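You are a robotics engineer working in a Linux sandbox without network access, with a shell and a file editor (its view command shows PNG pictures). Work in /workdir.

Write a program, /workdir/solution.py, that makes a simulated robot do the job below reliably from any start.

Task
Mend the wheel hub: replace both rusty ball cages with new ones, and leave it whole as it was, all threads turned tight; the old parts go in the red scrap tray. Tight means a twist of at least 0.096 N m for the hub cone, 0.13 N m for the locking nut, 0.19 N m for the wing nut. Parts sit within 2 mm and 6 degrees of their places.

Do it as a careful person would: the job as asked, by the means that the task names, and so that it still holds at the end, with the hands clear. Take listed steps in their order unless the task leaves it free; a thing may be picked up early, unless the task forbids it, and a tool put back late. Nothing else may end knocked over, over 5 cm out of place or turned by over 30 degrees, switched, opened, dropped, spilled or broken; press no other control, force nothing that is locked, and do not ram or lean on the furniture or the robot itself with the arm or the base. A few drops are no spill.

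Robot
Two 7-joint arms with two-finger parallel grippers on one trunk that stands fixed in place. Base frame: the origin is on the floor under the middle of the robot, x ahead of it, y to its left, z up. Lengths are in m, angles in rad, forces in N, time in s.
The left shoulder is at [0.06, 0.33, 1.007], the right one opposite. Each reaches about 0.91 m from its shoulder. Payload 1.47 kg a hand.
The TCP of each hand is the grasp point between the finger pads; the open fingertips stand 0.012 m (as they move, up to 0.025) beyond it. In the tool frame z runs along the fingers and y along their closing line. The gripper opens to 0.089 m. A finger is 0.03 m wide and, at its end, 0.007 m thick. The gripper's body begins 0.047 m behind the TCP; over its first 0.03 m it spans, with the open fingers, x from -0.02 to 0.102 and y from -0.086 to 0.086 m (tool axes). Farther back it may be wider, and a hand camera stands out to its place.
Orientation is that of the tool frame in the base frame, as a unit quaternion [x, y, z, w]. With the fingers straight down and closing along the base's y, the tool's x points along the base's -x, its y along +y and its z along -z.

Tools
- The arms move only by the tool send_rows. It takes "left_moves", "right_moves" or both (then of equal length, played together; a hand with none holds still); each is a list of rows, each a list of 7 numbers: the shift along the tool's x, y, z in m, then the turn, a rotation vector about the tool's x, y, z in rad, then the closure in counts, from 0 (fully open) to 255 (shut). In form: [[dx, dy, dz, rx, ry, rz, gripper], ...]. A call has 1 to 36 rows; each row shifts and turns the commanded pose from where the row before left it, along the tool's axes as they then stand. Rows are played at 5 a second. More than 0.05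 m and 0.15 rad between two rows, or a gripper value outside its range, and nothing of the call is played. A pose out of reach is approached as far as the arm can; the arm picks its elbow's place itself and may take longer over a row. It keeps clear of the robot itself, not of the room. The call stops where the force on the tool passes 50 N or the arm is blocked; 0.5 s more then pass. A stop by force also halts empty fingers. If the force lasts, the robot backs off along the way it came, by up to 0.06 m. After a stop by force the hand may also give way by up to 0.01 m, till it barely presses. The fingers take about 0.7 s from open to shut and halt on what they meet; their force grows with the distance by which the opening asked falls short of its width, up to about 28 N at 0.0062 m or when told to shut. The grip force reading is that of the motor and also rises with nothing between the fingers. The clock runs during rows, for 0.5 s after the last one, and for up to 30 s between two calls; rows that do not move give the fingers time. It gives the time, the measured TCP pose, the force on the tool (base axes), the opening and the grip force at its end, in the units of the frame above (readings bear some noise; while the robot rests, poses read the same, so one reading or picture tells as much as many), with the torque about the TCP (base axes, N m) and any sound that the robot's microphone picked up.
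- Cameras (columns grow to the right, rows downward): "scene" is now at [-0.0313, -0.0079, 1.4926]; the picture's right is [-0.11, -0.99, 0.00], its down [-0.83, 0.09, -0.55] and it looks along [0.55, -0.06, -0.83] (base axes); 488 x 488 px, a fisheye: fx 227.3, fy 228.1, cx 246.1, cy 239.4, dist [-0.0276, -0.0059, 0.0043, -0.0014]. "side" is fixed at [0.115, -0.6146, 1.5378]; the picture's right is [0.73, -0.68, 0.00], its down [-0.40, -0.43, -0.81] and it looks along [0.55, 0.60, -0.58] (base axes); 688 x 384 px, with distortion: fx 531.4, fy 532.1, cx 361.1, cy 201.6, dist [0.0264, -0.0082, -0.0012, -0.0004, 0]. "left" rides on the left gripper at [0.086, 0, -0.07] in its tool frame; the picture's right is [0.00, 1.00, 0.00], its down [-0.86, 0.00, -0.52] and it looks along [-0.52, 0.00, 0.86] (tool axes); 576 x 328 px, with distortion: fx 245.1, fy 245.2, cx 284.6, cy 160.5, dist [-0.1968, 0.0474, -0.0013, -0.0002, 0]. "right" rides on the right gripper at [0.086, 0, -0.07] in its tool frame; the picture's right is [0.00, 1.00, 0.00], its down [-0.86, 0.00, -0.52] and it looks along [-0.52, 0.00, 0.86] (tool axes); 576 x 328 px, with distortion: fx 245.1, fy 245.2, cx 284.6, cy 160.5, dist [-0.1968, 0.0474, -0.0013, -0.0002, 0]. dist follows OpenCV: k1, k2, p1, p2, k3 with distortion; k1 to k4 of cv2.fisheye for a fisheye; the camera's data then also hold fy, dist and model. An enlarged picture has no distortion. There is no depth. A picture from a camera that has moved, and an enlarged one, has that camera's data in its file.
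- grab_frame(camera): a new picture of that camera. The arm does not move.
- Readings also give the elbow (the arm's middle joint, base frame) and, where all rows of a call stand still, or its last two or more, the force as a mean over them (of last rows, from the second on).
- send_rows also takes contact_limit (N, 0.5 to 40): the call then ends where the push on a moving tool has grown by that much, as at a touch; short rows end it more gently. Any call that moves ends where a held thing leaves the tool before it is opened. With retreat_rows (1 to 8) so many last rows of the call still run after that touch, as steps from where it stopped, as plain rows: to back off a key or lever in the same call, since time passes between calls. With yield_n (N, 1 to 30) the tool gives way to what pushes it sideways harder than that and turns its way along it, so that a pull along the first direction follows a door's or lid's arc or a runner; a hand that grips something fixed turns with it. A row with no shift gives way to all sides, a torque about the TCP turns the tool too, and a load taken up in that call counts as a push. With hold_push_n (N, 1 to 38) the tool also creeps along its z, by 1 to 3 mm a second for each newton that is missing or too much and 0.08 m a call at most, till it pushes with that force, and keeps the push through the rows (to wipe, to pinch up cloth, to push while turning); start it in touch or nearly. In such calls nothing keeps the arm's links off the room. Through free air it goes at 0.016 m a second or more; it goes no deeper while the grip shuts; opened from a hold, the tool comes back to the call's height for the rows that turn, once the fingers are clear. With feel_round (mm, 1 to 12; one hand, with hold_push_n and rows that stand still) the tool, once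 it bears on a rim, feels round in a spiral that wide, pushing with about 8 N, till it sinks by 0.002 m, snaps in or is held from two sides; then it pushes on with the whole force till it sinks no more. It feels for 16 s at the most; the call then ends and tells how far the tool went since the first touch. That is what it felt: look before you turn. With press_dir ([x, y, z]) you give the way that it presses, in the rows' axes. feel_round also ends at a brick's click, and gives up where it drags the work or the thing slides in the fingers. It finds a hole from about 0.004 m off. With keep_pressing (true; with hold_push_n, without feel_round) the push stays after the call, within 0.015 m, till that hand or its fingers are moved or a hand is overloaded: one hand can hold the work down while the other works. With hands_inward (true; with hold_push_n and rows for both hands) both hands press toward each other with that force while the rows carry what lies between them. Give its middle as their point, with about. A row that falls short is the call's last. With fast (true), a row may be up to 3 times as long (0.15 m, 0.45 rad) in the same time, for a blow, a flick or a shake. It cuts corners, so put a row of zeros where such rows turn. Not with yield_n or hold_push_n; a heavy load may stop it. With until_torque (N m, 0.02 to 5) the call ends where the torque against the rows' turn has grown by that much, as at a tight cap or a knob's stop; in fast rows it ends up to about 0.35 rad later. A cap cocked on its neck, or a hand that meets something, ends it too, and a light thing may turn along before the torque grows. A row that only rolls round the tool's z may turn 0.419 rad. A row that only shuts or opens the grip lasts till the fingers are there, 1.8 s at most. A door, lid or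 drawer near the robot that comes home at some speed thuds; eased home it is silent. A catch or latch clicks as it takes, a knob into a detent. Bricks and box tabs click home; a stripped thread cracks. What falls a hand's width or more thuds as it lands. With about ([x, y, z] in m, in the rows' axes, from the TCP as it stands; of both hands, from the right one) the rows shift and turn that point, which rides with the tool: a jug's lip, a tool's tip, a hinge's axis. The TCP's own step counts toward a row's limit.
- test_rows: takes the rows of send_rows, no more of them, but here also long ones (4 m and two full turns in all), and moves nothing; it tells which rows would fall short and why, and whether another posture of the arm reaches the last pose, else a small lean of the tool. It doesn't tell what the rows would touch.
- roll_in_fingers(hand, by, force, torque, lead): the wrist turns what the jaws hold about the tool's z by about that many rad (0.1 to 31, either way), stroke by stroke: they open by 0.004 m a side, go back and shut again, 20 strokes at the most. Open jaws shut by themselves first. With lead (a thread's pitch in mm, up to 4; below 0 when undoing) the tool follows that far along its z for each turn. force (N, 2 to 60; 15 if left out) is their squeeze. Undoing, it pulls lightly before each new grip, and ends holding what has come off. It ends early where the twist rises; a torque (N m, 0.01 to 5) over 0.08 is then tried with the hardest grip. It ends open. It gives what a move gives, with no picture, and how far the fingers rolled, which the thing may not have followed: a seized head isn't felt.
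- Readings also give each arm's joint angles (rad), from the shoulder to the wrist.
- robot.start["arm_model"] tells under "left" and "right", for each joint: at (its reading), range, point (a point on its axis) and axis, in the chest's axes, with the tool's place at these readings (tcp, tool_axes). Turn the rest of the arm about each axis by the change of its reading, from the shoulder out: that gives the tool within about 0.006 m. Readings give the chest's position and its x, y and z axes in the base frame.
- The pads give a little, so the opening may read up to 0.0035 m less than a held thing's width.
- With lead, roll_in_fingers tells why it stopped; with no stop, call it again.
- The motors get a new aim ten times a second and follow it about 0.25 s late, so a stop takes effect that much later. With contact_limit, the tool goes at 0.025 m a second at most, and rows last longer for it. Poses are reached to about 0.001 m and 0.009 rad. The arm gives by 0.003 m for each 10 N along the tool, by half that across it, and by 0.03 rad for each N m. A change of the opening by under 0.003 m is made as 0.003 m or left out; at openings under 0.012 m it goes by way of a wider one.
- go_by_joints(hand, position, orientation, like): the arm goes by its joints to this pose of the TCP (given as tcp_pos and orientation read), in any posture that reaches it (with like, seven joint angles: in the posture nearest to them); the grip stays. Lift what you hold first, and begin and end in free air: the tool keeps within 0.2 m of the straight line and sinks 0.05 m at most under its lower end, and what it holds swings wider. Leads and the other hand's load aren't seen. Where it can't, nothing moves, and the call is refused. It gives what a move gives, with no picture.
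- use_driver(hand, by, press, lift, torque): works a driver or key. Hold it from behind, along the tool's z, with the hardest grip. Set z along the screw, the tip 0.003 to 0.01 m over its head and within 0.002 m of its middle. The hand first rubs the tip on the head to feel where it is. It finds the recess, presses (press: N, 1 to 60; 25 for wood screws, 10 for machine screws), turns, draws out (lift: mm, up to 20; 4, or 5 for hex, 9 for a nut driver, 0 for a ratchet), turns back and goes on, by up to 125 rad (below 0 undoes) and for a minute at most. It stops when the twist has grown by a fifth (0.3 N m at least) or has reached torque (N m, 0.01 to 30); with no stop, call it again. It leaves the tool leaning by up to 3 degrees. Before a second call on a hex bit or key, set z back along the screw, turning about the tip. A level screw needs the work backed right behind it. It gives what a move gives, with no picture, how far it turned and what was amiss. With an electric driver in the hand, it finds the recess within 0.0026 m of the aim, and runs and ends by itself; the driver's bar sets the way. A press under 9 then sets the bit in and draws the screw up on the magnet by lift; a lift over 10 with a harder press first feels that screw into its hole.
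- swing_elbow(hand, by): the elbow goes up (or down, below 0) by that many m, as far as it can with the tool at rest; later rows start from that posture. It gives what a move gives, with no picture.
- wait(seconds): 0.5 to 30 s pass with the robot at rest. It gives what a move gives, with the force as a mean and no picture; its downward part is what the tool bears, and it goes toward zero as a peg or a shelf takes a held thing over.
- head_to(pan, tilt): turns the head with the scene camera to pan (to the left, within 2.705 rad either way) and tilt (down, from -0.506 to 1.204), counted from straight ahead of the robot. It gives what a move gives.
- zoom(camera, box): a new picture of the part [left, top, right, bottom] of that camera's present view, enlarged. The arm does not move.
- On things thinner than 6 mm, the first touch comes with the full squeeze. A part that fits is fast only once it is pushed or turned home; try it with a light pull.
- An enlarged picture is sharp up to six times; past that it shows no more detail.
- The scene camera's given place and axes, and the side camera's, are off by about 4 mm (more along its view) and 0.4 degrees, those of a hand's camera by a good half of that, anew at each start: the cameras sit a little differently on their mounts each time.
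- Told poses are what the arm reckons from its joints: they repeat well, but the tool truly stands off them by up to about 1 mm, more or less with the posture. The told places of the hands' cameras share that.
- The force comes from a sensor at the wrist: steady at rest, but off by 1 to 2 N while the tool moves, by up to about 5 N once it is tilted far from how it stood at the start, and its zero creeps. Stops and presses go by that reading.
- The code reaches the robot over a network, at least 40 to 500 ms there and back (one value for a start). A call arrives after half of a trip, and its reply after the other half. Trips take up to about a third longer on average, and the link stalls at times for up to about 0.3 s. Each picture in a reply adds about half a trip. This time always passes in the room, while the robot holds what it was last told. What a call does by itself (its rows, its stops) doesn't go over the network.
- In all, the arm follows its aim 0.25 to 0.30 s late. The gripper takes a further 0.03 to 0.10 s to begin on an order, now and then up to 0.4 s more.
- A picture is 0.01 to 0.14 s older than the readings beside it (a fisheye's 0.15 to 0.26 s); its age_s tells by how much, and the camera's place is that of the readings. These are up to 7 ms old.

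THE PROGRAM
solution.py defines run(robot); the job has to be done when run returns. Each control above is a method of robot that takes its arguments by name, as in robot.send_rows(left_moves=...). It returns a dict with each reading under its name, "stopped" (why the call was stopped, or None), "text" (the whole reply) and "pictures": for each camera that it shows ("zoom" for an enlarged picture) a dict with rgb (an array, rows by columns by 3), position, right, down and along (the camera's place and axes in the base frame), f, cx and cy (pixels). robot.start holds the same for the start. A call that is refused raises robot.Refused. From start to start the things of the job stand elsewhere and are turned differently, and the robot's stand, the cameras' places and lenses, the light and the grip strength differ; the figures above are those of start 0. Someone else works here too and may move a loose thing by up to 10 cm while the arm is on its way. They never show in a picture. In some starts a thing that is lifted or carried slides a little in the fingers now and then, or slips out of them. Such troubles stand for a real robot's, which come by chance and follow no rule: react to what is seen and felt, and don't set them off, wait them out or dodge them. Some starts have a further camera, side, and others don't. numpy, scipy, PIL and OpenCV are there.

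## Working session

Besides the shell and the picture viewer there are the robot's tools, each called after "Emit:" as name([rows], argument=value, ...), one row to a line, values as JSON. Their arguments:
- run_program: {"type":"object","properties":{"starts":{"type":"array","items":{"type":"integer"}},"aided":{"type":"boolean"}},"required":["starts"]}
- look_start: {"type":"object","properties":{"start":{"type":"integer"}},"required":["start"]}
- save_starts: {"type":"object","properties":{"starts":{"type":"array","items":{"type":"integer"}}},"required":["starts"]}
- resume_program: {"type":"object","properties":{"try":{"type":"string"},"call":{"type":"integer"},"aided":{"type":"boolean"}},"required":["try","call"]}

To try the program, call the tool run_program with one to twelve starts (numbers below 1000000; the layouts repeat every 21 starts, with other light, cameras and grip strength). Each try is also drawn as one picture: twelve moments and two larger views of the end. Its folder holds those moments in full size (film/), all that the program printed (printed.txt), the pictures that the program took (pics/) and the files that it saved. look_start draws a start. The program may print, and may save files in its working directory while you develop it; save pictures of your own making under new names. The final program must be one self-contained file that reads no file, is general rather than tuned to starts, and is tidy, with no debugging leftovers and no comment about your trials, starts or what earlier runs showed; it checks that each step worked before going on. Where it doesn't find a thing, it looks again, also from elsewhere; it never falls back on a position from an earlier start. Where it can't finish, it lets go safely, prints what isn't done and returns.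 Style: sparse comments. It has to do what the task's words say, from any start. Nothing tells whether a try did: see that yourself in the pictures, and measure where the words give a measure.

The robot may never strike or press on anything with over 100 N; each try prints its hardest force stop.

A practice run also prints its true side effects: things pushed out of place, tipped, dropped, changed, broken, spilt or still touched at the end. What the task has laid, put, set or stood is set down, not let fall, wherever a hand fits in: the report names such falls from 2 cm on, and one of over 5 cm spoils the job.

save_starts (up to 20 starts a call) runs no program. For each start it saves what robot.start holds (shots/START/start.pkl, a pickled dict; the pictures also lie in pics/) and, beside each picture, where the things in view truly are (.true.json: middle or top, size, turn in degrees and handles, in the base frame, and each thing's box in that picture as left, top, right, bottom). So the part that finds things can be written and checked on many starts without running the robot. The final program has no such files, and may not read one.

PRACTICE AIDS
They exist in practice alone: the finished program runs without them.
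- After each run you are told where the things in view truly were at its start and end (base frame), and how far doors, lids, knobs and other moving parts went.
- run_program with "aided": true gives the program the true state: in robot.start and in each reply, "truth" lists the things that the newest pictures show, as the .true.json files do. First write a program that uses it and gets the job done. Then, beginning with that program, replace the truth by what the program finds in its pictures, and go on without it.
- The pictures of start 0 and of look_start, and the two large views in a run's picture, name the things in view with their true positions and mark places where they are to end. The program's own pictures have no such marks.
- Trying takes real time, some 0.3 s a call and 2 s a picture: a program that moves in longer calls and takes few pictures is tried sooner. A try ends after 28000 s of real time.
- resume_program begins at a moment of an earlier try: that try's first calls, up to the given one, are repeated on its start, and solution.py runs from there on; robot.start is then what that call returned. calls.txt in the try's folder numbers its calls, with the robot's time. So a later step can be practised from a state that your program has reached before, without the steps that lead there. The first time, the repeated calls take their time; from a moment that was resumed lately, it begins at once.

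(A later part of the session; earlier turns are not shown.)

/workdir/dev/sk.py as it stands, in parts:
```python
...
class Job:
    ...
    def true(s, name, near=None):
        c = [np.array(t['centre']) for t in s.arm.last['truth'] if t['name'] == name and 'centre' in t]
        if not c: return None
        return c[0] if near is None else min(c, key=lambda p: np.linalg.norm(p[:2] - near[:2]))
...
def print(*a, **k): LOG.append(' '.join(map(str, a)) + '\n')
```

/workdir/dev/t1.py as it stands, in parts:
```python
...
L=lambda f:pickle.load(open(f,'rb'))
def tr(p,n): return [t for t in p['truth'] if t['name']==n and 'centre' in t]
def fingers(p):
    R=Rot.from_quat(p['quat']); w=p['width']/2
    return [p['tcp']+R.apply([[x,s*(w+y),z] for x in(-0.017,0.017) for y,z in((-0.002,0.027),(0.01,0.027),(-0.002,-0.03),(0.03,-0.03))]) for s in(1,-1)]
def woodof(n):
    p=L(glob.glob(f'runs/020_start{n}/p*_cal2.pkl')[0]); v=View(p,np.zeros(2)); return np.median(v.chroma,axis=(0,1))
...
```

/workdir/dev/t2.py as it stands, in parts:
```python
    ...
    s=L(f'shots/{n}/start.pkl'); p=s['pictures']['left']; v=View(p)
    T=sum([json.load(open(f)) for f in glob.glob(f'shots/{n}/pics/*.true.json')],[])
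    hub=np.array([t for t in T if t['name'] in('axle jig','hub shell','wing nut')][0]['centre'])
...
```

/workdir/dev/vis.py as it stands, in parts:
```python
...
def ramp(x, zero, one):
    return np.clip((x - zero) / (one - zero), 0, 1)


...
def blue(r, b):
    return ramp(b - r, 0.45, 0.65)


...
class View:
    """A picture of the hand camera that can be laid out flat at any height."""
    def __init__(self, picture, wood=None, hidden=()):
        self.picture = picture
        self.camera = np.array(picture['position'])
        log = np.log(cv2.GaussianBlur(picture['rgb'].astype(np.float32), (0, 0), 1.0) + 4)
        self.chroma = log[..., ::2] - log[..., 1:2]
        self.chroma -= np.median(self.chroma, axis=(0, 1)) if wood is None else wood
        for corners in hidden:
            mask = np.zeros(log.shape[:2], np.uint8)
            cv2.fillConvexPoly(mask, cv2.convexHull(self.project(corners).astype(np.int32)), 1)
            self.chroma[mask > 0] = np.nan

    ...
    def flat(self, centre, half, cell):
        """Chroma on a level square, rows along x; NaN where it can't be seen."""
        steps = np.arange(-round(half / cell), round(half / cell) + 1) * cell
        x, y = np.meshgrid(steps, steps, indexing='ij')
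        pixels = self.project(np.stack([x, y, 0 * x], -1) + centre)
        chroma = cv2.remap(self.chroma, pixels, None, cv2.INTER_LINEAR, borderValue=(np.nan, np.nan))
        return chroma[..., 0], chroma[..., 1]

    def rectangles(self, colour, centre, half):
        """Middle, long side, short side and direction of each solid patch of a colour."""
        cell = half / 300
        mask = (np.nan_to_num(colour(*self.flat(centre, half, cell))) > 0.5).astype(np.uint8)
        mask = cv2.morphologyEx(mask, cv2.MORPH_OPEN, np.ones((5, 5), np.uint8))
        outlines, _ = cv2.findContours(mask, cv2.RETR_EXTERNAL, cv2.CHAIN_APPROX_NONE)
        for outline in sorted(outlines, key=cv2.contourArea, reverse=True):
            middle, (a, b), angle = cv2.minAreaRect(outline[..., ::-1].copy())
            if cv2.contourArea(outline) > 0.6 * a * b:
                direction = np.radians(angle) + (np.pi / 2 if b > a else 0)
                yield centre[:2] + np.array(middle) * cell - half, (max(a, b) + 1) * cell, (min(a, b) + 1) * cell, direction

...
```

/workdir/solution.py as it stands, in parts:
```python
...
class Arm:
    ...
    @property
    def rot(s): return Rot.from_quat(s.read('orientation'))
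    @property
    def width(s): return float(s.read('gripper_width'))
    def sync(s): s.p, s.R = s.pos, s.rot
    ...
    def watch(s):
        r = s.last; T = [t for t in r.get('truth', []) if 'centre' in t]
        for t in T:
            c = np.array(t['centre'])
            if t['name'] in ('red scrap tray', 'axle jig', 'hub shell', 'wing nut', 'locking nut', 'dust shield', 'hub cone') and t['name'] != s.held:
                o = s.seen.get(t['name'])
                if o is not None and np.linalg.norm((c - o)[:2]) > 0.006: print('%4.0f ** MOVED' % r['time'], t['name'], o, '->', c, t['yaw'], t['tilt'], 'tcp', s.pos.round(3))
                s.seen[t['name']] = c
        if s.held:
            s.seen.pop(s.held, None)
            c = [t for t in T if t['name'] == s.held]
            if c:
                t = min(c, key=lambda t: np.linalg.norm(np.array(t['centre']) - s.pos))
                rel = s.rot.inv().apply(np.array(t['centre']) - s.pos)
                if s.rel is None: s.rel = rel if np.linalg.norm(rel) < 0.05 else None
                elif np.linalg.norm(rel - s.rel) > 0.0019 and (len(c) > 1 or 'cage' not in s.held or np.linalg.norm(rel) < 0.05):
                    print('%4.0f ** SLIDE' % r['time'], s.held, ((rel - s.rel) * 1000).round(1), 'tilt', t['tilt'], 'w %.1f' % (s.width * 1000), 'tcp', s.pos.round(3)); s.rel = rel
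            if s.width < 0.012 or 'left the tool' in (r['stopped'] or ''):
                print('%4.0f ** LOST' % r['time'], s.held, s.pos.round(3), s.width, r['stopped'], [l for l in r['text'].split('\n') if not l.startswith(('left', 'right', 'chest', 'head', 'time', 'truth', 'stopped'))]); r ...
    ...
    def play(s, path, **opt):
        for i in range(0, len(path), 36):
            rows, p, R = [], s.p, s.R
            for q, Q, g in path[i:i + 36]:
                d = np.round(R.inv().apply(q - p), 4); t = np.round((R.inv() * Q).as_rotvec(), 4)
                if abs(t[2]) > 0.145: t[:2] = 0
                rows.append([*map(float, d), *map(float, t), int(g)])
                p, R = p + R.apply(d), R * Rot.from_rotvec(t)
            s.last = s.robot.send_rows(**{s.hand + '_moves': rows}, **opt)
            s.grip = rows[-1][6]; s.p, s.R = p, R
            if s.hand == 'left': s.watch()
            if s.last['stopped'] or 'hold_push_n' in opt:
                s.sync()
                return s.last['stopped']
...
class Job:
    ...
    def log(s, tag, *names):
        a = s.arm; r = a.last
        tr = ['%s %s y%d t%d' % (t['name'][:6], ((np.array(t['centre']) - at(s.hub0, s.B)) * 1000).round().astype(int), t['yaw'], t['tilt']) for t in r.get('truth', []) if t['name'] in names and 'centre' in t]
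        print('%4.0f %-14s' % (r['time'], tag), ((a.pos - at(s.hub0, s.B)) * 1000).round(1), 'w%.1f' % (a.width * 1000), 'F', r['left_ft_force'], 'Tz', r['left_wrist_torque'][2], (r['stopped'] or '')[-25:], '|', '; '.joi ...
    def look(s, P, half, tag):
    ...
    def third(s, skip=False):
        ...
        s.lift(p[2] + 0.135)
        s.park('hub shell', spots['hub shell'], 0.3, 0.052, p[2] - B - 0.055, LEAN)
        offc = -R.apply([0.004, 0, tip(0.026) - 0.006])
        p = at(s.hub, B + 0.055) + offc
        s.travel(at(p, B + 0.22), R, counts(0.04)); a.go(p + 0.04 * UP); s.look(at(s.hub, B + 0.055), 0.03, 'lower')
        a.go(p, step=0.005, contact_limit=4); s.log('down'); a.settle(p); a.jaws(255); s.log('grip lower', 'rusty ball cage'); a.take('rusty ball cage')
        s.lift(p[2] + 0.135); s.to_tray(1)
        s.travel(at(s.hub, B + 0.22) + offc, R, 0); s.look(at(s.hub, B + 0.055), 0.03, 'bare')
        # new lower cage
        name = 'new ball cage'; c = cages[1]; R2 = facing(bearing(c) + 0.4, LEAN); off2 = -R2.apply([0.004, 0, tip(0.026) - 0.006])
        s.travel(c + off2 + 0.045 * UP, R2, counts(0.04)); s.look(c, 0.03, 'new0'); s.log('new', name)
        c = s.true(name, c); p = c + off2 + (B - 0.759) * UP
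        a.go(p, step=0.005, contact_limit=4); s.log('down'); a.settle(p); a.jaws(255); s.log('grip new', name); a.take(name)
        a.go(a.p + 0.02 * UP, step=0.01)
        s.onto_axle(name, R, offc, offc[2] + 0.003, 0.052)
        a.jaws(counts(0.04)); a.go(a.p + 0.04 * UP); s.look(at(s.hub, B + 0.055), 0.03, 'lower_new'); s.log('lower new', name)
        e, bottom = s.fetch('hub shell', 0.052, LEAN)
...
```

```bash
cd /workdir && python -c "
import json,glob
for f in glob.glob('shots/0/pics/*.true.json'):
    T=json.load(open(f)); print(f,type(T),str(T)[:600])"
```

```text
shots/0/pics/000_side.true.json <class 'dict'> {'time_s': 0.0, 'things': [{'name': 'new ball cage', 'centre': [0.545, 0.0, 0.774], 'size': [0.026, 0.026, 0.006], 'yaw': -90.0, 'tilt': 0, 'foot_top_z': [0.771, 0.777], 'box': [302, 291, 315, 302]}, {'name': 'hub shell', 'centre': [0.65, 0.15, 0.85], 'size': [0.052, 0.052, 0.072], 'yaw': -90.0, 'tilt': 0, 'foot_top_z': [0.814, 0.886], 'box': [287, 193, 313, 229]}, {'name': 'new ball cage', 'centre': [0.545, -0.06, 0.774], 'size': [0.026, 0.026, 0.006], 'yaw': -90.0, 'tilt': 0, 'foot_top_z': [0.771, 0.777], 'box': [321, 308, 334, 319]}, {'name': 'dust shield', 'centre': [0.65, 0.15, 0.898], 's
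shots/0/pics/000_scene.true.json <class 'dict'> {'time_s': 0.0, 'things': [{'name': 'new ball cage', 'centre': [0.545, 0.0, 0.774], 'size': [0.026, 0.026, 0.006], 'yaw': -90.0, 'tilt': 0, 'foot_top_z': [0.771, 0.777]}, {'name': 'hub shell', 'centre': [0.65, 0.15, 0.85], 'size': [0.052, 0.052, 0.072], 'yaw': -90.0, 'tilt': 0, 'foot_top_z': [0.814, 0.886], 'box': [184, 182, 199, 201]}, {'name': 'new ball cage', 'centre': [0.545, -0.06, 0.774], 'size': [0.026, 0.026, 0.006], 'yaw': -90.0, 'tilt': 0, 'foot_top_z': [0.771, 0.777]}, {'name': 'dust shield', 'centre': [0.65, 0.15, 0.898], 'size': [0.035, 0.035, 0.013], 'yaw': -90.0, 'tilt': 0, 'foo
shots/0/pics/000_right.true.json <class 'dict'> {'time_s': 0.0, 'things': [{'name': 'new ball cage', 'centre': [0.545, 0.0, 0.774], 'size': [0.026, 0.026, 0.006], 'yaw': -90.0, 'tilt': 0, 'foot_top_z': [0.771, 0.777], 'box': [314, 156, 327, 169]}, {'name': 'hub shell', 'centre': [0.65, 0.15, 0.85], 'size': [0.052, 0.052, 0.072], 'yaw': -90.0, 'tilt': 0, 'foot_top_z': [0.814, 0.886]}, {'name': 'new ball cage', 'centre': [0.545, -0.06, 0.774], 'size': [0.026, 0.026, 0.006], 'yaw': -90.0, 'tilt': 0, 'foot_top_z': [0.771, 0.777], 'box': [283, 157, 296, 169]}, {'name': 'dust shield', 'centre': [0.65, 0.15, 0.898], 'size': [0.035, 0.035, 0.013], 
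shots/0/pics/000_left.true.json <class 'dict'> {'time_s': 0.0, 'things': [{'name': 'new ball cage', 'centre': [0.545, 0.0, 0.774], 'size': [0.026, 0.026, 0.006], 'yaw': -90.0, 'tilt': 0, 'foot_top_z': [0.771, 0.777], 'box': [203, 158, 214, 169]}, {'name': 'hub shell', 'centre': [0.65, 0.15, 0.85], 'size': [0.052, 0.052, 0.072], 'yaw': -90.0, 'tilt': 0, 'foot_top_z': [0.814, 0.886], 'box': [264, 205, 290, 241]}, {'name': 'new ball cage', 'centre': [0.545, -0.06, 0.774], 'size': [0.026, 0.026, 0.006], 'yaw': -90.0, 'tilt': 0, 'foot_top_z': [0.771, 0.777], 'box': [177, 158, 188, 169]}, {'name': 'dust shield', 'centre': [0.65, 0.15, 0.898], 's
```

```bash
cd /workdir && sed -i "s|json.load(open(f)) for f in glob|json.load(open(f))['things'] for f in glob|" dev/t2.py && python dev/t2.py
```

```text
start frames
0 ['xy err [-2.4 -2. ] z 0.771 asp 0.89 dir 90']
1 ['xy err [4.  2.1] z 0.765 asp 0.90 dir 90']
2 ['xy err [2.  1.1] z 0.768 asp 0.88 dir 90']
3 ['xy err [ 5.8 -3.3] z 0.761 asp 0.91 dir 90']
4 ['xy err [-3.5  0.3] z 0.769 asp 0.88 dir 90']
5 ['xy err [ 2.  -1.5] z 0.757 asp 0.90 dir 89']
6 ['xy err [-6.4  2.1] z 0.778 asp 0.92 dir 90']
7 ['xy err [ 1.9 -0.9] z 0.760 asp 0.88 dir 90']
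8 ['xy err [ 5.  -2.3] z 0.764 asp 0.91 dir 90']
9 ['xy err [ 0.  -0.6] z 0.764 asp 0.90 dir 90']
10 ['xy err [-3.7  0.6] z 0.768 asp 0.91 dir 90']
11 ['xy err [4.1 0. ] z 0.768 asp 0.89 dir 90']
12 ['xy err [-7.   4.1] z 0.776 asp 0.91 dir 90']
13 ['xy err [-4.7 -1.1] z 0.777 asp 0.91 dir 90']
14 ['xy err [-3.6  0.4] z 0.774 asp 0.90 dir 90']
15 ['xy err [0.8 0.8] z 0.768 asp 0.91 dir 90']
16 ['xy err [-0.2  2.1] z 0.769 asp 0.90 dir 90']
17 ['xy err [-8.1  2.6] z 0.776 asp 0.90 dir 90']
18 ['xy err [-8.1  0.1] z 0.779 asp 0.92 dir 90']
19 ['xy err [-3.7  2.1] z 0.772 asp 0.90 dir 90']Traceback (most recent call last):
  File "/workdir/dev/t2.py", line 19, in <module>
    mid,a,b,d=next(v.rectangles(blue,np.array([hub[0],hub[1],0.771]),0.12)); E.append([*(mid-hub[:2])*1000,a*1000,b*1000,np.degrees(d)%180])
              ~~~~^^^^^^^^^^^^^^^^^^^^^^^^^^^^^^^^^^^^^^^^^^^^^^^^^^^^^^^^^
StopIteration
```

```bash
cd /workdir && python - <<'E'
import sys
sys.path.insert(0,'dev')
from t1 import *
out=[]
for n in (1,3,7,9,10):
    wood=woodof(n); row=[]
    for k in range(4):
        p=L(glob.glob(f'runs/020_start{n}/p*_cal{k}.pkl')[0]); hub=np.array(tr(p,'hub shell')[0]['centre']); v=View(p,wood,fingers(p))
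        r,b=v.flat(np.array([hub[0],hub[1],0.771]),0.12,0.0008)
        row.append(np.dstack([np.nan_to_num(blue(r,b),nan=0.3),np.nan_to_num(ramp(b-r,0,1),nan=0.3),np.nan_to_num(ramp(-r,0.15,0.25),nan=0.3)])*255)
    out.append(np.hstack(row))
cv2.imwrite('/tmp/v/m.png',np.vstack(out).astype(np.uint8))
E
```

```text
(no output)
```

View /tmp/v/m.png

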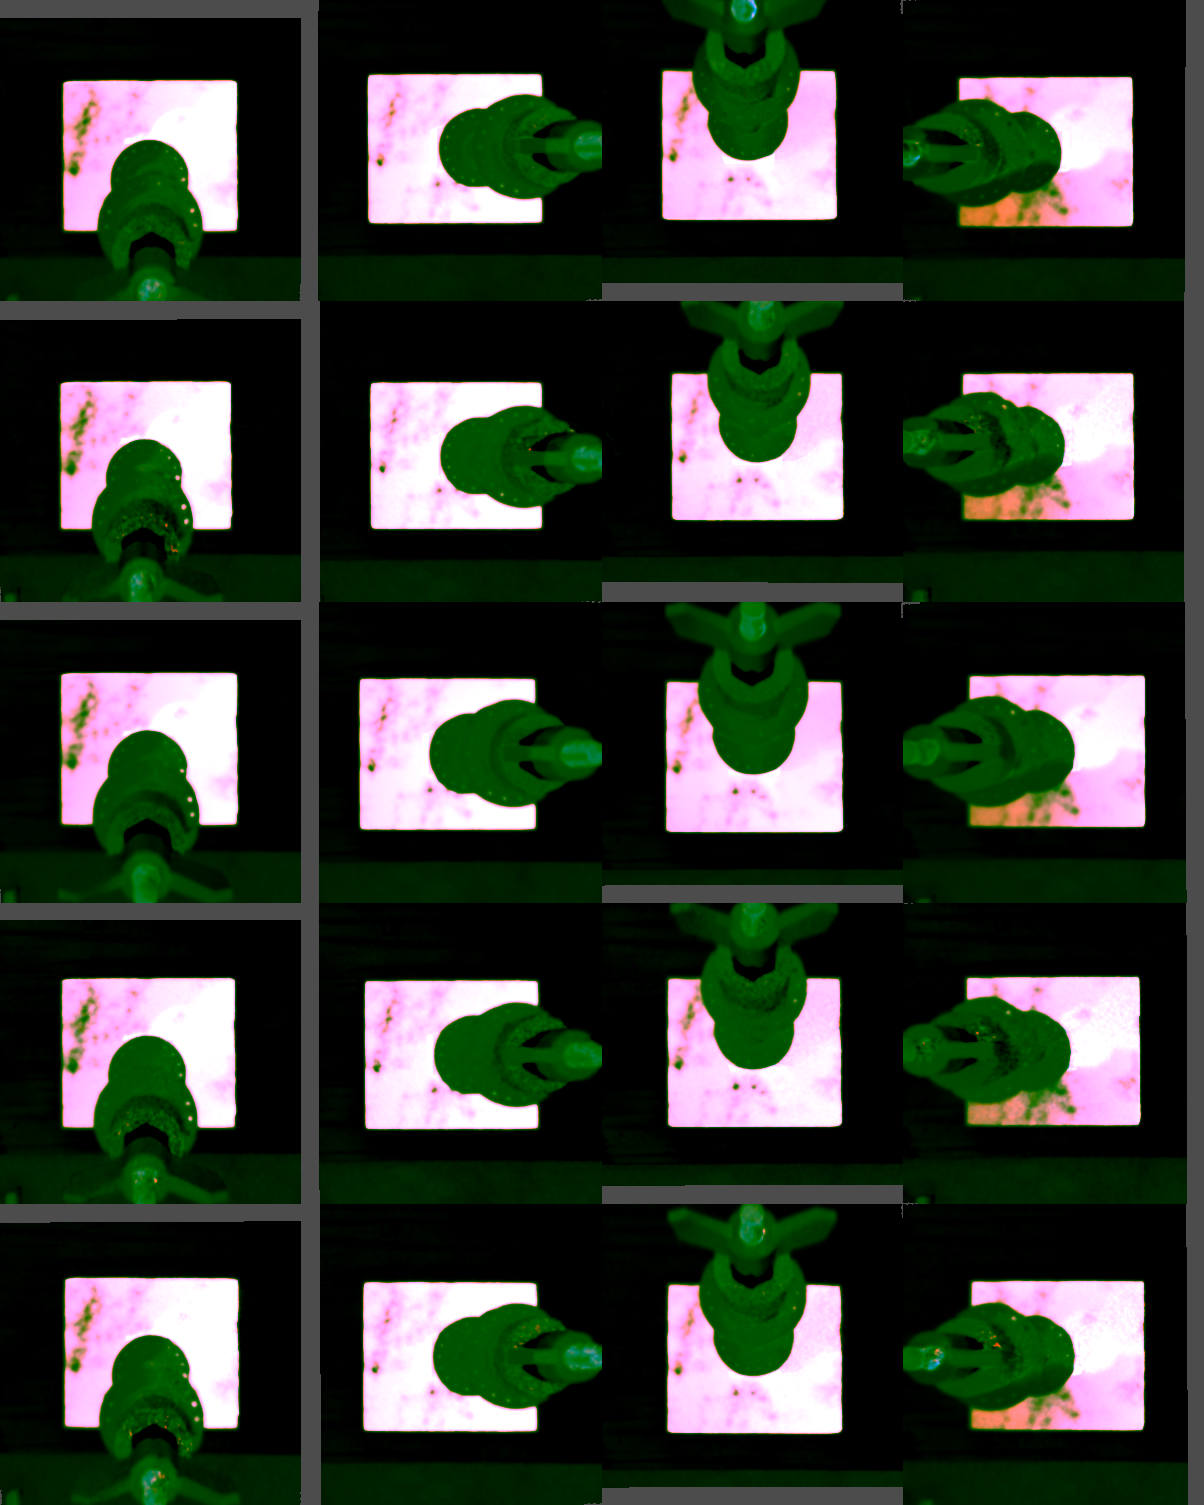

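```bash
cd /workdir && sed -i 's|if cv2.contourArea(outline) > 0.6 \* a \* b:|if cv2.contourArea(cv2.convexHull(outline)) > 0.75 * a * b:|; s|return ramp(b - r, 0.45, 0.65)|return ramp(b - r, 0.35, 0.55) * ramp(r, -0.12, -0.22)|' dev/vis.py && python dev/t2.py | cut -c1-200 | tail -n +12
```

```text
10 ['xy err [-10.   -0.1] z 0.774 asp 0.91 dir 89']
11 ['xy err [-4.   1.5] z 0.779 asp 0.90 dir 90']
12 ['xy err [-12.2   4.7] z 0.782 asp 0.90 dir 90']
13 ['xy err [-12.1  -1.2] z 0.786 asp 0.93 dir 90']
14 ['xy err [-7.  -0.1] z 0.778 asp 0.91 dir 89']
15 ['xy err [-5.1  2.2] z 0.775 asp 0.88 dir 90']
16 ['xy err [-8.1  2. ] z 0.777 asp 0.92 dir 90']
17 ['xy err [-15.8   4.7] z 0.784 asp 0.90 dir 89']
18 ['xy err [-14.2   0.2] z 0.784 asp 0.92 dir 90']
19 ['xy err [-8.2  2.2] z 0.778 asp 0.90 dir 90']
1 mean [  0.   -1.4 139.7 120.1  90.1] 02 [  0.1  -1.3 140.2 120.2  90. ] 13 [ -0.1  -1.5 139.3 120.   90.1] hub [-0.14 -1.37
     ['0.57 92 [ 3.6 -0.8]', '0.44 92 [-1.6  2.4]', '0.56 92 [-3.6 -2. ]', '0.40 92 [ 1.2 -4.8]']
    tray [-1.8  2.3] 133 108 -81 98.0
     p25_tray_after.pkl ['0.85 [ -3.  -20.5]', '0.20 [ 33.5 -56.5]', '0.14 [ 45.5 -19.5]']
     p32_tray_after.pkl ['0.84 [  3.5 -18. ]', '0.82 [ 0.  23.5]', '0.37 [60. 47.]']
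2 mean [  1.6  -0.4 141.9 121.8  90. ] 02 [  1.8  -0.3 142.2 122.   90. ] 13 [  1.4  -0.4 141.6 121.6  90. ] hub [ 0.58 -0.61
     ['0.56 92 [0.  0.4]', '0.52 92 [-0.4 -2. ]', '0.69 92 [ 2.4 -2. ]', '0.60 92 [2. 0.]']
    tray [-2.3  0.7] 135 112 -90 -90.0
     p25_tray_after.pkl ['0.79 [ -5. -20.]', '0.22 [-40.5  50. ]', '0.19 [ 46. -35.]']
     p32_tray_after.pkl ['0.91 [ -6.5 -16.5]', '0.91 [-10.   23.5]', '0.32 [57.  11.5]']
     start2/p59_end.pkl ['0.71 [-10.  23.]', '0.64 [ -6.5 -17. ]', '0.48 [-43.   54.5]']
3 mean [ -0.4   0.1 137.6 117.9  90. ] 02 [ -0.3   0.3 137.8 118.2  90. ] 13 [ -0.4  -0.1 137.4 117.6  90. ] hub [-0.38  0.2 
     ['0.48 92 [ 0.  -3.6]', '0.43 92 [ 3.6 -0.4]', '0.60 92 [0.  3.6]', '0.42 92 [-3.6 -0.8]']
    tray [-1.1 -0.9] 135 104 -64 -65.0
     p25_tray_after.pkl ['0.87 [  0. -17.]', '0.18 [-41. -26.]', '0.16 [ 21.5 -53.5]']
     p32_tray_after.pkl ['0.90 [-5. 16.]', '0.89 [ -2. -21.]', '0.35 [57.  6.]']
     start3/p59_end.pkl ['0.64 [-5.5 19.5]', '0.57 [ -2.5 -18. ]', '0.43 [-55.5  34.5]']
4 mean [ -0.6   1.4 140.6 120.7  90. ] 02 [ -0.6   1.6 140.8 120.8  90. ] 13 [ -0.5   1.2 140.4 120.6  90. ] hub [-0.19  0.73
     ['0.57 92 [-1.2  0.4]', '0.51 92 [ 0.4 -0.8]', '0.67 92 [1.2 1.2]', '0.47 92 [-0.8  1.6]']
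    tray [-5.5  2.5] 134 111 -104 77.0
     p25_tray_after.pkl ['0.85 [ -1.5 -17. ]', '0.21 [ 38. -24.]', '0.15 [-36.5  26.5]']
     p32_tray_after.pkl ['0.92 [-8.  21.5]', '0.90 [ -5. -16.]', '0.40 [ 52. -24.]']
     start4/p59_end.pkl ['0.73 [ -7.5 -15. ]', '0.72 [-10.  23.]', '0.43 [-50.5   0. ]']
5 mean [  0.6   0.8 139.8 119.9  90. ] 02 [  0.4   0.9 140.2 120.   90. ] 13 [  0.7   0.7 139.4 119.8  90. ] hub [0.19 0.39
     ['0.56 92 [-0.8 -1.6]', '0.48 92 [ 2.4 -1.2]', '0.66 92 [1.6 2.4]', '0.49 92 [-1.6  0.8]']
    tray [-5.7  2. ] 132 108 -90 -90.0
     p25_tray_after.pkl ['0.86 [  0.5 -18.5]', '0.13 [-40.5  -5.5]', '0.13 [ 32.5 -59. ]']
     p32_tray_after.pkl ['0.88 [-8.5 21.5]', '0.86 [ -5.5 -17.5]', '0.31 [-40.   49.5]']
     start5/p59_end.pkl ['0.45 [-45.5  56.5]', '0.43 [-12.5  24.5]', '0.35 [ -8.5 -14.5]']
6 mean [  0.1  -0.3 141.9 121.9  90.1] 02 [  0.1  -0.2 142.  121.8  90. ] 13 [  0.   -0.4 141.7 121.9  90.2] hub [-0.03 -0.26
     ['0.57 92 [ 3.2 -0.4]', '0.55 92 [0.4 2. ]', '0.71 92 [-2.4 -0.4]', '0.58 92 [ 0.  -3.6]']
    tray [-1. -0.] 136 112 -90 -90.0
     p25_tray_after.pkl ['0.82 [ -5.5 -16.5]', '0.16 [ 20.5 -55. ]', '0.15 [ 54. -45.]']
     p32_tray_after.pkl ['0.90 [-20.   42.5]', '0.90 [ -3. -19.]', '0.33 [52.5 51. ]']
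7 mean [  0.3   0.2 141.6 121.3  90. ] 02 [  0.4   0.4 142.  121.2  90. ] 13 [  0.1  -0.  141.2 121.4  90. ] hub [-0.17 -0.34
     ['0.56 92 [-1.6 -1.2]', '0.50 92 [ 1.2 -2.4]', '0.65 92 [2.4 0.8]', '0.51 92 [-0.8  0.8]']
    tray [-6.3 -0.7] 135 109 -90 -90.0
     p25_tray_after.pkl ['0.79 [ -0.5 -18. ]', '0.16 [ 19.5 -56.5]', '0.15 [-53.5  17.5]']
     p32_tray_after.pkl ['0.91 [ -7.  -17.5]', '0.91 [-11.5  21.5]', '0.37 [53.5 34. ]']
8 mean [  0.1   0.2 142.  121.9  90. ] 02 [  0.1   0.1 142.3 122.1  89.9] 13 [  0.1   0.2 141.6 121.8  90. ] hub [ 0.   -0.31
     ['0.57 92 [ 2.8 -1.6]', '0.57 92 [1.6 1.6]', '0.68 92 [-1.6  1.2]', '0.60 92 [-1.2 -2. ]']
    tray [-2.3 -1.3] 136 112 -90 -90.0
     p25_tray_after.pkl ['0.78 [ -3. -15.]', '0.19 [ 44. -26.]', '0.19 [-45.5  31. ]']
     p32_tray_after.pkl ['0.90 [ -3. -19.]', '0.88 [-7.5 19. ]', '0.47 [59. -7.]']
     start8/p59_end.pkl ['0.76 [-10.   18.5]', '0.67 [ -6.  -18.5]', '0.49 [-44.   52.5]']
9 mean [ -0.4   0.2 139.3 119.6  90.1] 02 [ -0.4   0.3 139.6 119.8  90.1] 13 [ -0.3   0.2 139.  119.3  90.1] hub [-0.15 -0.01
     ['0.53 92 [-1.2 -1.6]', '0.46 92 [ 1.6 -2.4]', '0.63 92 [1.2 1.2]', '0.55 92 [-1.6  1.6]']
    tray [-6.3  1.3] 133 109 -90 -90.0
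     p25_tray_after.pkl ['0.80 [  1. -19.]', '0.20 [ 44.5 -31. ]', '0.15 [ 54.5 -59. ]']
     p32_tray_after.pkl ['0.91 [-6.  18.5]', '0.90 [ -3.5 -18. ]', '0.38 [ 53.5 -29.5]']
     start9/p59_end.pkl ['0.52 [-8.5 21.5]', '0.50 [ -5.5 -15. ]', '0.45 [-45.  56.]']
10 mean [  1.4   1.3 139.5 120.   90. ] 02 [  1.4   1.4 140.  120.   90. ] 13 [  1.4   1.3 139.  120.   90. ] hub [0.47 0.49
     ['0.55 92 [-2.  0.]', '0.43 92 [ 1.2 -2. ]', '0.65 92 [4.  0.8]', '0.40 92 [0.4 2.8]']
    tray [-7.   2.7] 133 108 -90 -90.0
     p25_tray_after.pkl ['0.85 [  1.5 -20. ]', '0.13 [ 16.5 -56. ]', '0.12 [ 50.  -32.5]']
     p32_tray_after.pkl ['0.88 [-9.5 23.5]', '0.84 [ -6.  -16.5]', '0.38 [ 52.5 -19.5]']
```

```bash
cd /workdir && grep -h "LOST\|STOP" runs/020_start*/log.txt | cut -c1-420 | head -8; grep -h -A2 "BLOCKED" runs/020_start*/log.txt | cut -c1-400 | head -24; grep -h "seated" runs/020_start{3,4,5,8,9}/log.txt | cut -c1-60 | tr '\n' ';' | cut -c1-2500
```

```text
 502 ** LOST hub cone [0.615 0.45  0.814] 0.0 None []
 751 BLOCKED -1.7   [  0.    0.1 202.4] w18.8 F [-0.2, -0.4, -0.3] Tz 0.01 far along as the tool got | wing n [  0   0 188] y48 t0
 769 felt           [ -0.1   0.  185.1] w18.4 F [-3.7, -0.3, 8.2] Tz 0.05  | wing n [  0   0 172] y48 t0
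     ["left joints allow a turn about the tool's z of: [4.712, -1.745]", 'the left tool went since the first touch: [0.0, 0.0, -0.0014]']
--
 818 BLOCKED -1.1   [  0.    0.1 203.1] w16.8 F [-1.5, -0.1, 0.6] Tz -0.01 far along as the tool got | lockin [  0   0 181] y167 t0
 823 felt           [ -0.3  -0.1 177.8] w16.8 F [0.0, -0.1, 0.8] Tz -0.01 e is now the measured one | lockin [  0   0 156] y167 t0
     ["left joints allow a turn about the tool's z of: [5.934, -0.524]", 'the left tool went since the first touch: [-0.0007, -0.0001, -0.0255]', 'stopped in row 5 (left hand): it sank and bears again, or is held from two sides; the commanded pose is now the measured one']
 491 seated -0.3    [-9.4 -0.7 71.8] w25.2 F [-1.3, 1.4, 2.7; 529 seated 0.4     [ -6.2  -1.2 128. ] w51.7 F [-0.1, 0.7, ; 560 seated 0.8     [ -0.1   0.5 152.4] w26.0 F [0.1, 0.4, 1; 603 seated -2.9    [  0.   -0.4 163.8] w16.8 F [0.3, 0.3, 0; 677 seated 0.0     [  0.    0.1 159.5] w34.9 F [0.3, 0.2, 0; 709 seated -0.4    [ -0.8   0.9 177.7] w16.8 F [0.2, 0.5, 0; 838 seated 0.2     [ -0.2  -0.4 187.1] w18.9 F [0.2, -0.5, ; 440 seated -0.8    [-9.2  0.9 71.3] w25.0 F [0.5, 0.1, 3.0]; 470 seated -0.2    [ -6.1   0.4 127.2] w51.5 F [-1.4, 0.0, ; 499 seated 0.9     [  0.    0.5 152.4] w25.9 F [-0.2, 0.0, ; 529 seated -3.1    [ -0.7   0.8 164.2] w16.6 F [-0.2, -0.4,; 592 seated -0.2    [  0.1   0.5 158.7] w34.9 F [-0.6, 0.2, ; 614 seated -0.3    [ -0.5   0.8 179.2] w16.6 F [0.0, -0.1, ; 733 seated 0.0     [ -0.2   0.7 186.3] w18.2 F [-0.2, 0.1, ; 401 seated 0.1     [-8.3  1.7 72.2] w25.2 F [0.2, 0.2, 0.6]; 430 seated -0.1    [ -5.7   1.5 128. ] w51.6 F [0.4, -0.1, ; 452 seated -0.3    [  0.1   0.6 151.7] w26.0 F [-0.1, 0.0, ; 483 seated -0.2    [  0.3   0.2 167.9] w16.8 F [0.3, 0.5, 0; 619 seated 1.8     [  0.1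   0.7 161.3] w34.8 F [-0.1, 0.0, ; 643 seated -0.1    [  0.4   0.1 179.6] w16.8 F [0.1, 0.2, -; 770 seated -1.0    [ -0.1   0.1 185.1] w18.4 F [-4.6, 0.2, ; 476 seated 0.0     [-8.8 -0.7 72.1] w25.2 F [-0.2, 0.0, 2.6; 513 seated 0.0     [ -6.   -1.  126.9] w51.6 F [0.6, 0.7, 2; 546 seated -0.1    [  0.4  -0.5 152.6] w26.1 F [-0.2, 0.6, ; 588 seated -1.7    [  0.1  -0.7 165.3] w17.1 F [0.1, 0.3, -; 796 seated 0.8     [ -0.2  -0.9 160.2] w34.8 F [0.0, 0.2, 0; 825 seated -0.4    [ -0.3  -0.1 177.8] w16.8 F [0.4, -0.1, ; 956 seated 0.3     [ -0.2  -0.3 186.7] w18.8 F [1.4, -0.1, ; 414 seated -0.6    [-8.7  0.8 71.5] w25.1 F [-0.1, -0.2, 0.; 442 seated 0.2     [ -6.1   0.3 129. ] w51.7 F [0.1, -0.5, ; 466 seated 0.3     [  0.   -0.1 152.2] w25.8 F [0.2, -0.2, ; 494 seated -3.1    [ -0.5   0.1 164.6] w16.7 F [0.2, -0.2, ; 551 seated 0.0     [ -0.2  -0.5 159.8] w35.0 F [0.3, -0.1, ; 575 seated -1.7    [  0.   -0.1 175.6] w16.7 F [1.0, -0.7, ; 681 seated 0.4     [  0.    0.1 186.8] w18.6 F [0.4, -0.1, ;
```

```bash
cd /workdir && cat > dev/main.py <<'E'
"""Mends the wheel hub with the left arm: strips it, swaps both ball cages and builds it up again."""
from dataclasses import dataclass, replace
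from functools import partial
from typing import Callable, Optional

import cv2
import numpy as np
from scipy.spatial.transform import Rotation as Rot

TURN = 2 * np.pi
UP = np.array([0.0, 0.0, 1.0])
SHOULDER = np.array([0.06, 0.33])
FINGERTIPS = np.array([0.0, 0.0, 0.025])
OPEN = 0.0895
PITCH = 0.001

# Heights over the board.
PLATE_TOP = 0.012
PEDESTAL = 0.012
TRAY_FLOOR = 0.004
AXLE_TOP = 0.178
CRUISE = 0.205

# Places about the jig, x away from the robot: where to try parking a part, and where to look for one.
PARKING = [(-0.115, 0.06), (-0.115, 0.0), (-0.115, -0.06), (-0.035, 0.2), (-0.035, 0.28),
           (-0.125, 0.195), (-0.125, 0.3), (-0.11, 0.37), (-0.11, -0.3), (0.0, -0.33)]
LOOKOUTS = [(x, y) for x in (-0.09, 0.02) for y in (-0.34, -0.17, 0.0, 0.17, 0.34)]


class Trouble(Exception):
    """The job can't go on."""


class Slipped(Exception):
    """The held part has left the fingers."""


def at(point, height):
    return np.array([point[0], point[1], height])


def apart(a, b):
    return np.linalg.norm(np.asarray(a)[..., :2] - np.asarray(b)[..., :2], axis=-1)


def rotate(points, angle):
    c, s = np.cos(angle), np.sin(angle)
    return np.asarray(points) @ np.array([[c, s], [-s, c]])


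def bearing(point):
    return np.arctan2(point[1] - SHOULDER[1], point[0] - SHOULDER[0])


def nearest(angle, target, period=TURN):
    return angle + period * round((target - angle) / period)


def facing(yaw, lean=0.0):
    """Fingers down, camera on the side opposite to yaw; a positive lean brings the camera underneath."""
    return Rot.from_euler('z', yaw) * Rot.from_quat([0, 1, 0, 0]) * Rot.from_euler('y', -lean)


def ramp(x, zero, one):
    return np.clip((x - zero) / (one - zero), 0, 1)


# Colours take the log ratios of red and of blue to green, less those of the wooden board.
def blue(r, b):
    return ramp(b - r, 0.35, 0.55) * ramp(r, -0.12, -0.22)


def red(r, b):
    return ramp(r, 0.2, 0.35) * ramp(r + b, 0.15, 0.3)


def steel(r, b):
    return ramp(b - r, 0.1, 0.28) * ramp(r, -0.3, -0.2) * ramp(r, 0.08, 0.0)


def brass(r, b):
    return ramp(-b - r, 0.06, 0.25)


def steel_or_brass(r, b):
    return np.maximum(steel(r, b), brass(r, b))


def rust(r, b):
    return ramp(r, 0.15, 0.3) * ramp(b, 0.1, 0.0) * ramp(r + b, 0.05, 0.15)


def bare_wood(r, b):
    return ramp(np.hypot(r, b), 0.2, 0.12)


def disc(radius, sides=32):
    angles = np.arange(sides) * TURN / sides
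    return radius * np.column_stack([np.cos(angles), np.sin(angles)])


def box(length, width, x=0.0):
    return np.array([[1, 1], [-1, 1], [-1, -1], [1, -1]]) * [length / 2, width / 2] + [x, 0]


@dataclass
class Shape:
    colour: Callable
    prisms: list  # outline, bottom and top of each, from the lowest up
    face: float  # height of the face with the hole
    hole: float
    period: float = 0.0


@dataclass
class Grasp:
    lean: float
    point: np.ndarray  # the middle of the part's underside, in the tool frame

    @classmethod
    def pinch(cls, height, lean=0.0, finger=FINGERTIPS, ahead=0.0):
        """The grasp that has this point of the fingers so high up the part."""
        lean = np.radians(lean)
        return cls(lean, finger - facing(0, lean).inv().apply([ahead, 0, height]))


@dataclass
class Thread:
    turns: float  # from the first bite to tight
    twist: float  # wrist torque that makes sure of tight, rubbing included
    stroke: float
    gap: float  # opening at which the fingers can turn round the nut


@dataclass(eq=False)
class Part:
    name: str
    shape: Shape
    width: float
    seat: float
    grasp: Grasp
    thread: Optional[Thread] = None
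    mouth: float = 0.0  # height at which the axle enters its hole
    place: Optional[np.ndarray] = None  # where it stands while it is off the axle
    yaw: float = 0.0
    undone: float = 0.0  # turns
    sight_error: Optional[np.ndarray] = None


HEXAGON = disc(0.017 / np.sqrt(3), 6)
WINGS = ([(box(0.009, 0.004, x), 0.003, 0.018) for x in (-0.0135, 0.0135)]
         + [(box(0.011, 0.004, x), 0.01, 0.022) for x in (-0.0235, 0.0235)])
FLANGES = [(disc(0.026), 0, 0.009), (disc(0.026), 0.063, 0.066), (disc(0.017), 0.066, 0.072)]
NEW_CAGE = Shape(steel_or_brass, [(disc(0.013), 0.002, 0.004)], 0.004, 0.0065)
RUSTY_CAGE = replace(NEW_CAGE, colour=rust)

# A leaning hand clears the axle's tip; a finger's corner reaches the cage that lies sunk in the shell.
FROM_SIDE = Grasp.pinch(0.003, 40, np.array([0.004, 0, 0.0189]))
FROM_CUP = Grasp.pinch(0.003, -70, np.array([-0.015, 0, 0.0249]), ahead=-0.003)
FROM_PEDESTAL = Grasp.pinch(-0.001)
FROM_BOARD = Grasp.pinch(0.0)

WING_NUT = Part('wing nut', Shape(steel, [(disc(0.0094), 0, 0.014)] + WINGS, 0.014, 0.0045, np.pi),
                0.019, 0.154, Grasp.pinch(0.0015), Thread(6.1, 0.36, np.pi, 0.075))
LOCKING_NUT = Part('locking nut', Shape(brass, [(HEXAGON, 0, 0.008)], 0.008, 0.0045, TURN / 6),
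                   0.017, 0.146, Grasp.pinch(0.001), Thread(6.0, 0.29, TURN * 5 / 6, 0.027))
DUST_SHIELD = Part('dust shield', Shape(steel, [(disc(0.0175), 0, 0.013)], 0.013, 0.005),
                   0.035, 0.133, Grasp.pinch(0.001), mouth=0.011)
HUB_CONE = Part('hub cone', Shape(steel, [(disc(0.011), 0, 0.005), (HEXAGON, 0.005, 0.014)], 0.014, 0.0045, TURN / 6),
                0.017, 0.128, Grasp.pinch(0.0065), Thread(3.0, 0.2, TURN * 5 / 6, 0.027))
HUB_SHELL = Part('hub shell', Shape(steel, FLANGES, 0.072, 0.0135),
                 0.052, 0.055, Grasp.pinch(0.0645, 40, np.array([0, 0, 0.0103])))
OLD_UPPER = Part('upper rusty cage', RUSTY_CAGE, 0.026, 0.124, FROM_CUP)
OLD_LOWER = Part('lower rusty cage', RUSTY_CAGE, 0.026, 0.052, FROM_SIDE)
NEW_LOWER = Part('new lower cage', NEW_CAGE, 0.026, 0.052, FROM_SIDE)
NEW_UPPER = Part('new upper cage', NEW_CAGE, 0.026, 0.127, FROM_PEDESTAL)


class View:
    """A picture of the hand's camera that can be laid out flat at any height."""

    def __init__(self, picture, wood=None, hidden=()):
        self.picture = picture
        self.camera = np.array(picture['position'])
        log = np.log(cv2.GaussianBlur(picture['rgb'].astype(np.float32), (0, 0), 1.0) + 4)
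        self.chroma = log[..., ::2] - log[..., 1:2]
        self.chroma -= np.median(self.chroma, axis=(0, 1)) if wood is None else wood
        mask = np.zeros(log.shape[:2], np.uint8)
        for corners in hidden:
            cv2.fillConvexPoly(mask, cv2.convexHull(self.project(corners).astype(np.int32)), 1)
        self.chroma[mask > 0] = np.nan

    def project(self, points):
        picture = self.picture
        axes = np.array([picture['right'], picture['down'], picture['along']])
        local = (points - self.camera) @ axes.T
        rays = local[..., :2] / np.maximum(local[..., 2:], 0.01)
        k1, k2 = picture.get('dist', (0, 0))[:2]
        r2 = np.minimum((rays ** 2).sum(-1, keepdims=True), 4)
        pixels = picture['f'] * (1 + k1 * r2 + k2 * r2 ** 2) * rays + [picture['cx'], picture['cy']]
        return pixels.astype(np.float32)

    @staticmethod
    def grid(centre, half, cell):
        steps = np.arange(-round(half / cell), round(half / cell) + 1) * cell
        x, y = np.meshgrid(steps, steps, indexing='ij')
        return np.stack([x, y, 0 * x], -1) + centre

    def flat(self, centre, half, cell):
        """Red and blue ratios on a level square, rows along x; NaN where it isn't seen."""
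        pixels = self.project(self.grid(centre, half, cell))
        chroma = cv2.remap(self.chroma, pixels, None, cv2.INTER_LINEAR, borderValue=(np.nan, np.nan))
        return chroma[..., 0], chroma[..., 1]

    def share(self, colour, centre, half):
        values = colour(*self.flat(centre, half, 0.001))
        return np.nanmean(values) if np.isfinite(values).any() else 0.0

    def rectangles(self, colour, centre, half):
        """Middle, length, width and direction of each four-cornered patch of a colour, the largest first."""
        cell = half / 300
        mask = (np.nan_to_num(colour(*self.flat(centre, half, cell))) > 0.5).astype(np.uint8)
        mask = cv2.morphologyEx(mask, cv2.MORPH_OPEN, np.ones((5, 5), np.uint8))
        outlines, _ = cv2.findContours(mask, cv2.RETR_EXTERNAL, cv2.CHAIN_APPROX_SIMPLE)
        for hull in sorted(map(cv2.convexHull, outlines), key=cv2.contourArea, reverse=True):
            middle, (a, b), angle = cv2.minAreaRect(hull[..., ::-1].copy())
            if cv2.contourArea(hull) > 0.75 * a * b:
                yield (centre + at(np.array(middle) * cell - half, 0), max(a, b) * cell, min(a, b) * cell,
                       np.radians(angle + (90 if b > a else 0)))

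    def template(self, shape, foot, yaw, cell):
        """Weights for a shape as seen from here: positive on its top faces, negative round its outline."""
        eye = self.camera - foot
        reach = round((max(np.abs(outline).max() for outline, _, _ in shape.prisms) + 0.012) / cell)

        def pixels(outline, height):
            seen = eye[:2] + (rotate(outline, yaw) - eye[:2]) * (eye[2] - shape.face) / (eye[2] - height)
            return np.round((seen[:, ::-1] / cell + reach) * 16).astype(np.int32)

        body, top = np.zeros((2, 2 * reach + 1, 2 * reach + 1), np.uint8)
        for outline, low, high in shape.prisms:
            hull = cv2.convexHull(np.vstack([pixels(outline, low), pixels(outline, high)]))
            cv2.fillConvexPoly(body, hull, 1, shift=4)
            cv2.fillConvexPoly(top, hull, 0, shift=4)
            cv2.fillConvexPoly(top, pixels(outline, high), 1, shift=4)
        cv2.fillConvexPoly(top, pixels(disc(shape.hole), shape.face), 0, shift=4)
        around = (body == 0) & (cv2.distanceTransform(1 - body, cv2.DIST_L2, 3) * cell < 0.003)
        return (top / top.sum() - around / around.sum()).astype(np.float32)

    def match(self, shape, foot, half, cell, allowed=None):
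        """Score up to 1, place and yaw of the best fit of an upright shape near foot."""
        places = self.grid(foot, half, cell)
        barred = 0 if allowed is None else ~allowed(places)
        yaws = np.arange(0, shape.period or 0.1, 0.1)
        templates = [self.template(shape, foot, yaw, cell) for yaw in yaws]
        span = (len(places) // 2 + len(templates[0]) // 2) * cell
        image = np.nan_to_num(shape.colour(*self.flat(foot + shape.face * UP, span, cell)))
        scores = np.array([cv2.matchTemplate(image, each, cv2.TM_CCORR) - barred for each in templates])
        best = np.unravel_index(scores.argmax(), scores.shape)
        return scores[best], places[best[1:]], yaws[best[0]]


class Arm:
    """Moves a point that rides with the tool. Moves are queued with to() and played with run()."""

    def __init__(self, robot, hand):
        self.robot, self.hand, self.reply = robot, hand, robot.start
        self.point = np.zeros(3)
        self.closure, self.holding, self.path = 0, False, []
        self.lean = 0.0
        self.yaw = bearing(self.position) + 2.0
        self.sync(self.yaw)

    def read(self, name):
        return np.array(self.reply[f'{self.hand}_{name}'], float)

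    @property
    def rotation(self):
        return Rot.from_quat(self.read('orientation'))

    @property
    def position(self):
        return self.read('tcp_pos') + self.rotation.apply(self.point)

    @property
    def width(self):
        return float(self.read('gripper_width'))

    def sync(self, rough_yaw):
        """Goes on from the measured pose."""
        self.aim, self.aim_rotation, self.target = self.read('tcp_pos'), self.rotation, self.position
        across = self.rotation.apply([0, 1, 0])
        self.yaw = nearest(np.arctan2(-across[0], across[1]), rough_yaw)
        forward, _, down = Rot.from_euler('z', -self.yaw).apply(self.rotation.apply([0, 0, 1]))
        lean = np.arctan2(forward, -down)
        if abs(lean - self.lean) > 0.04:
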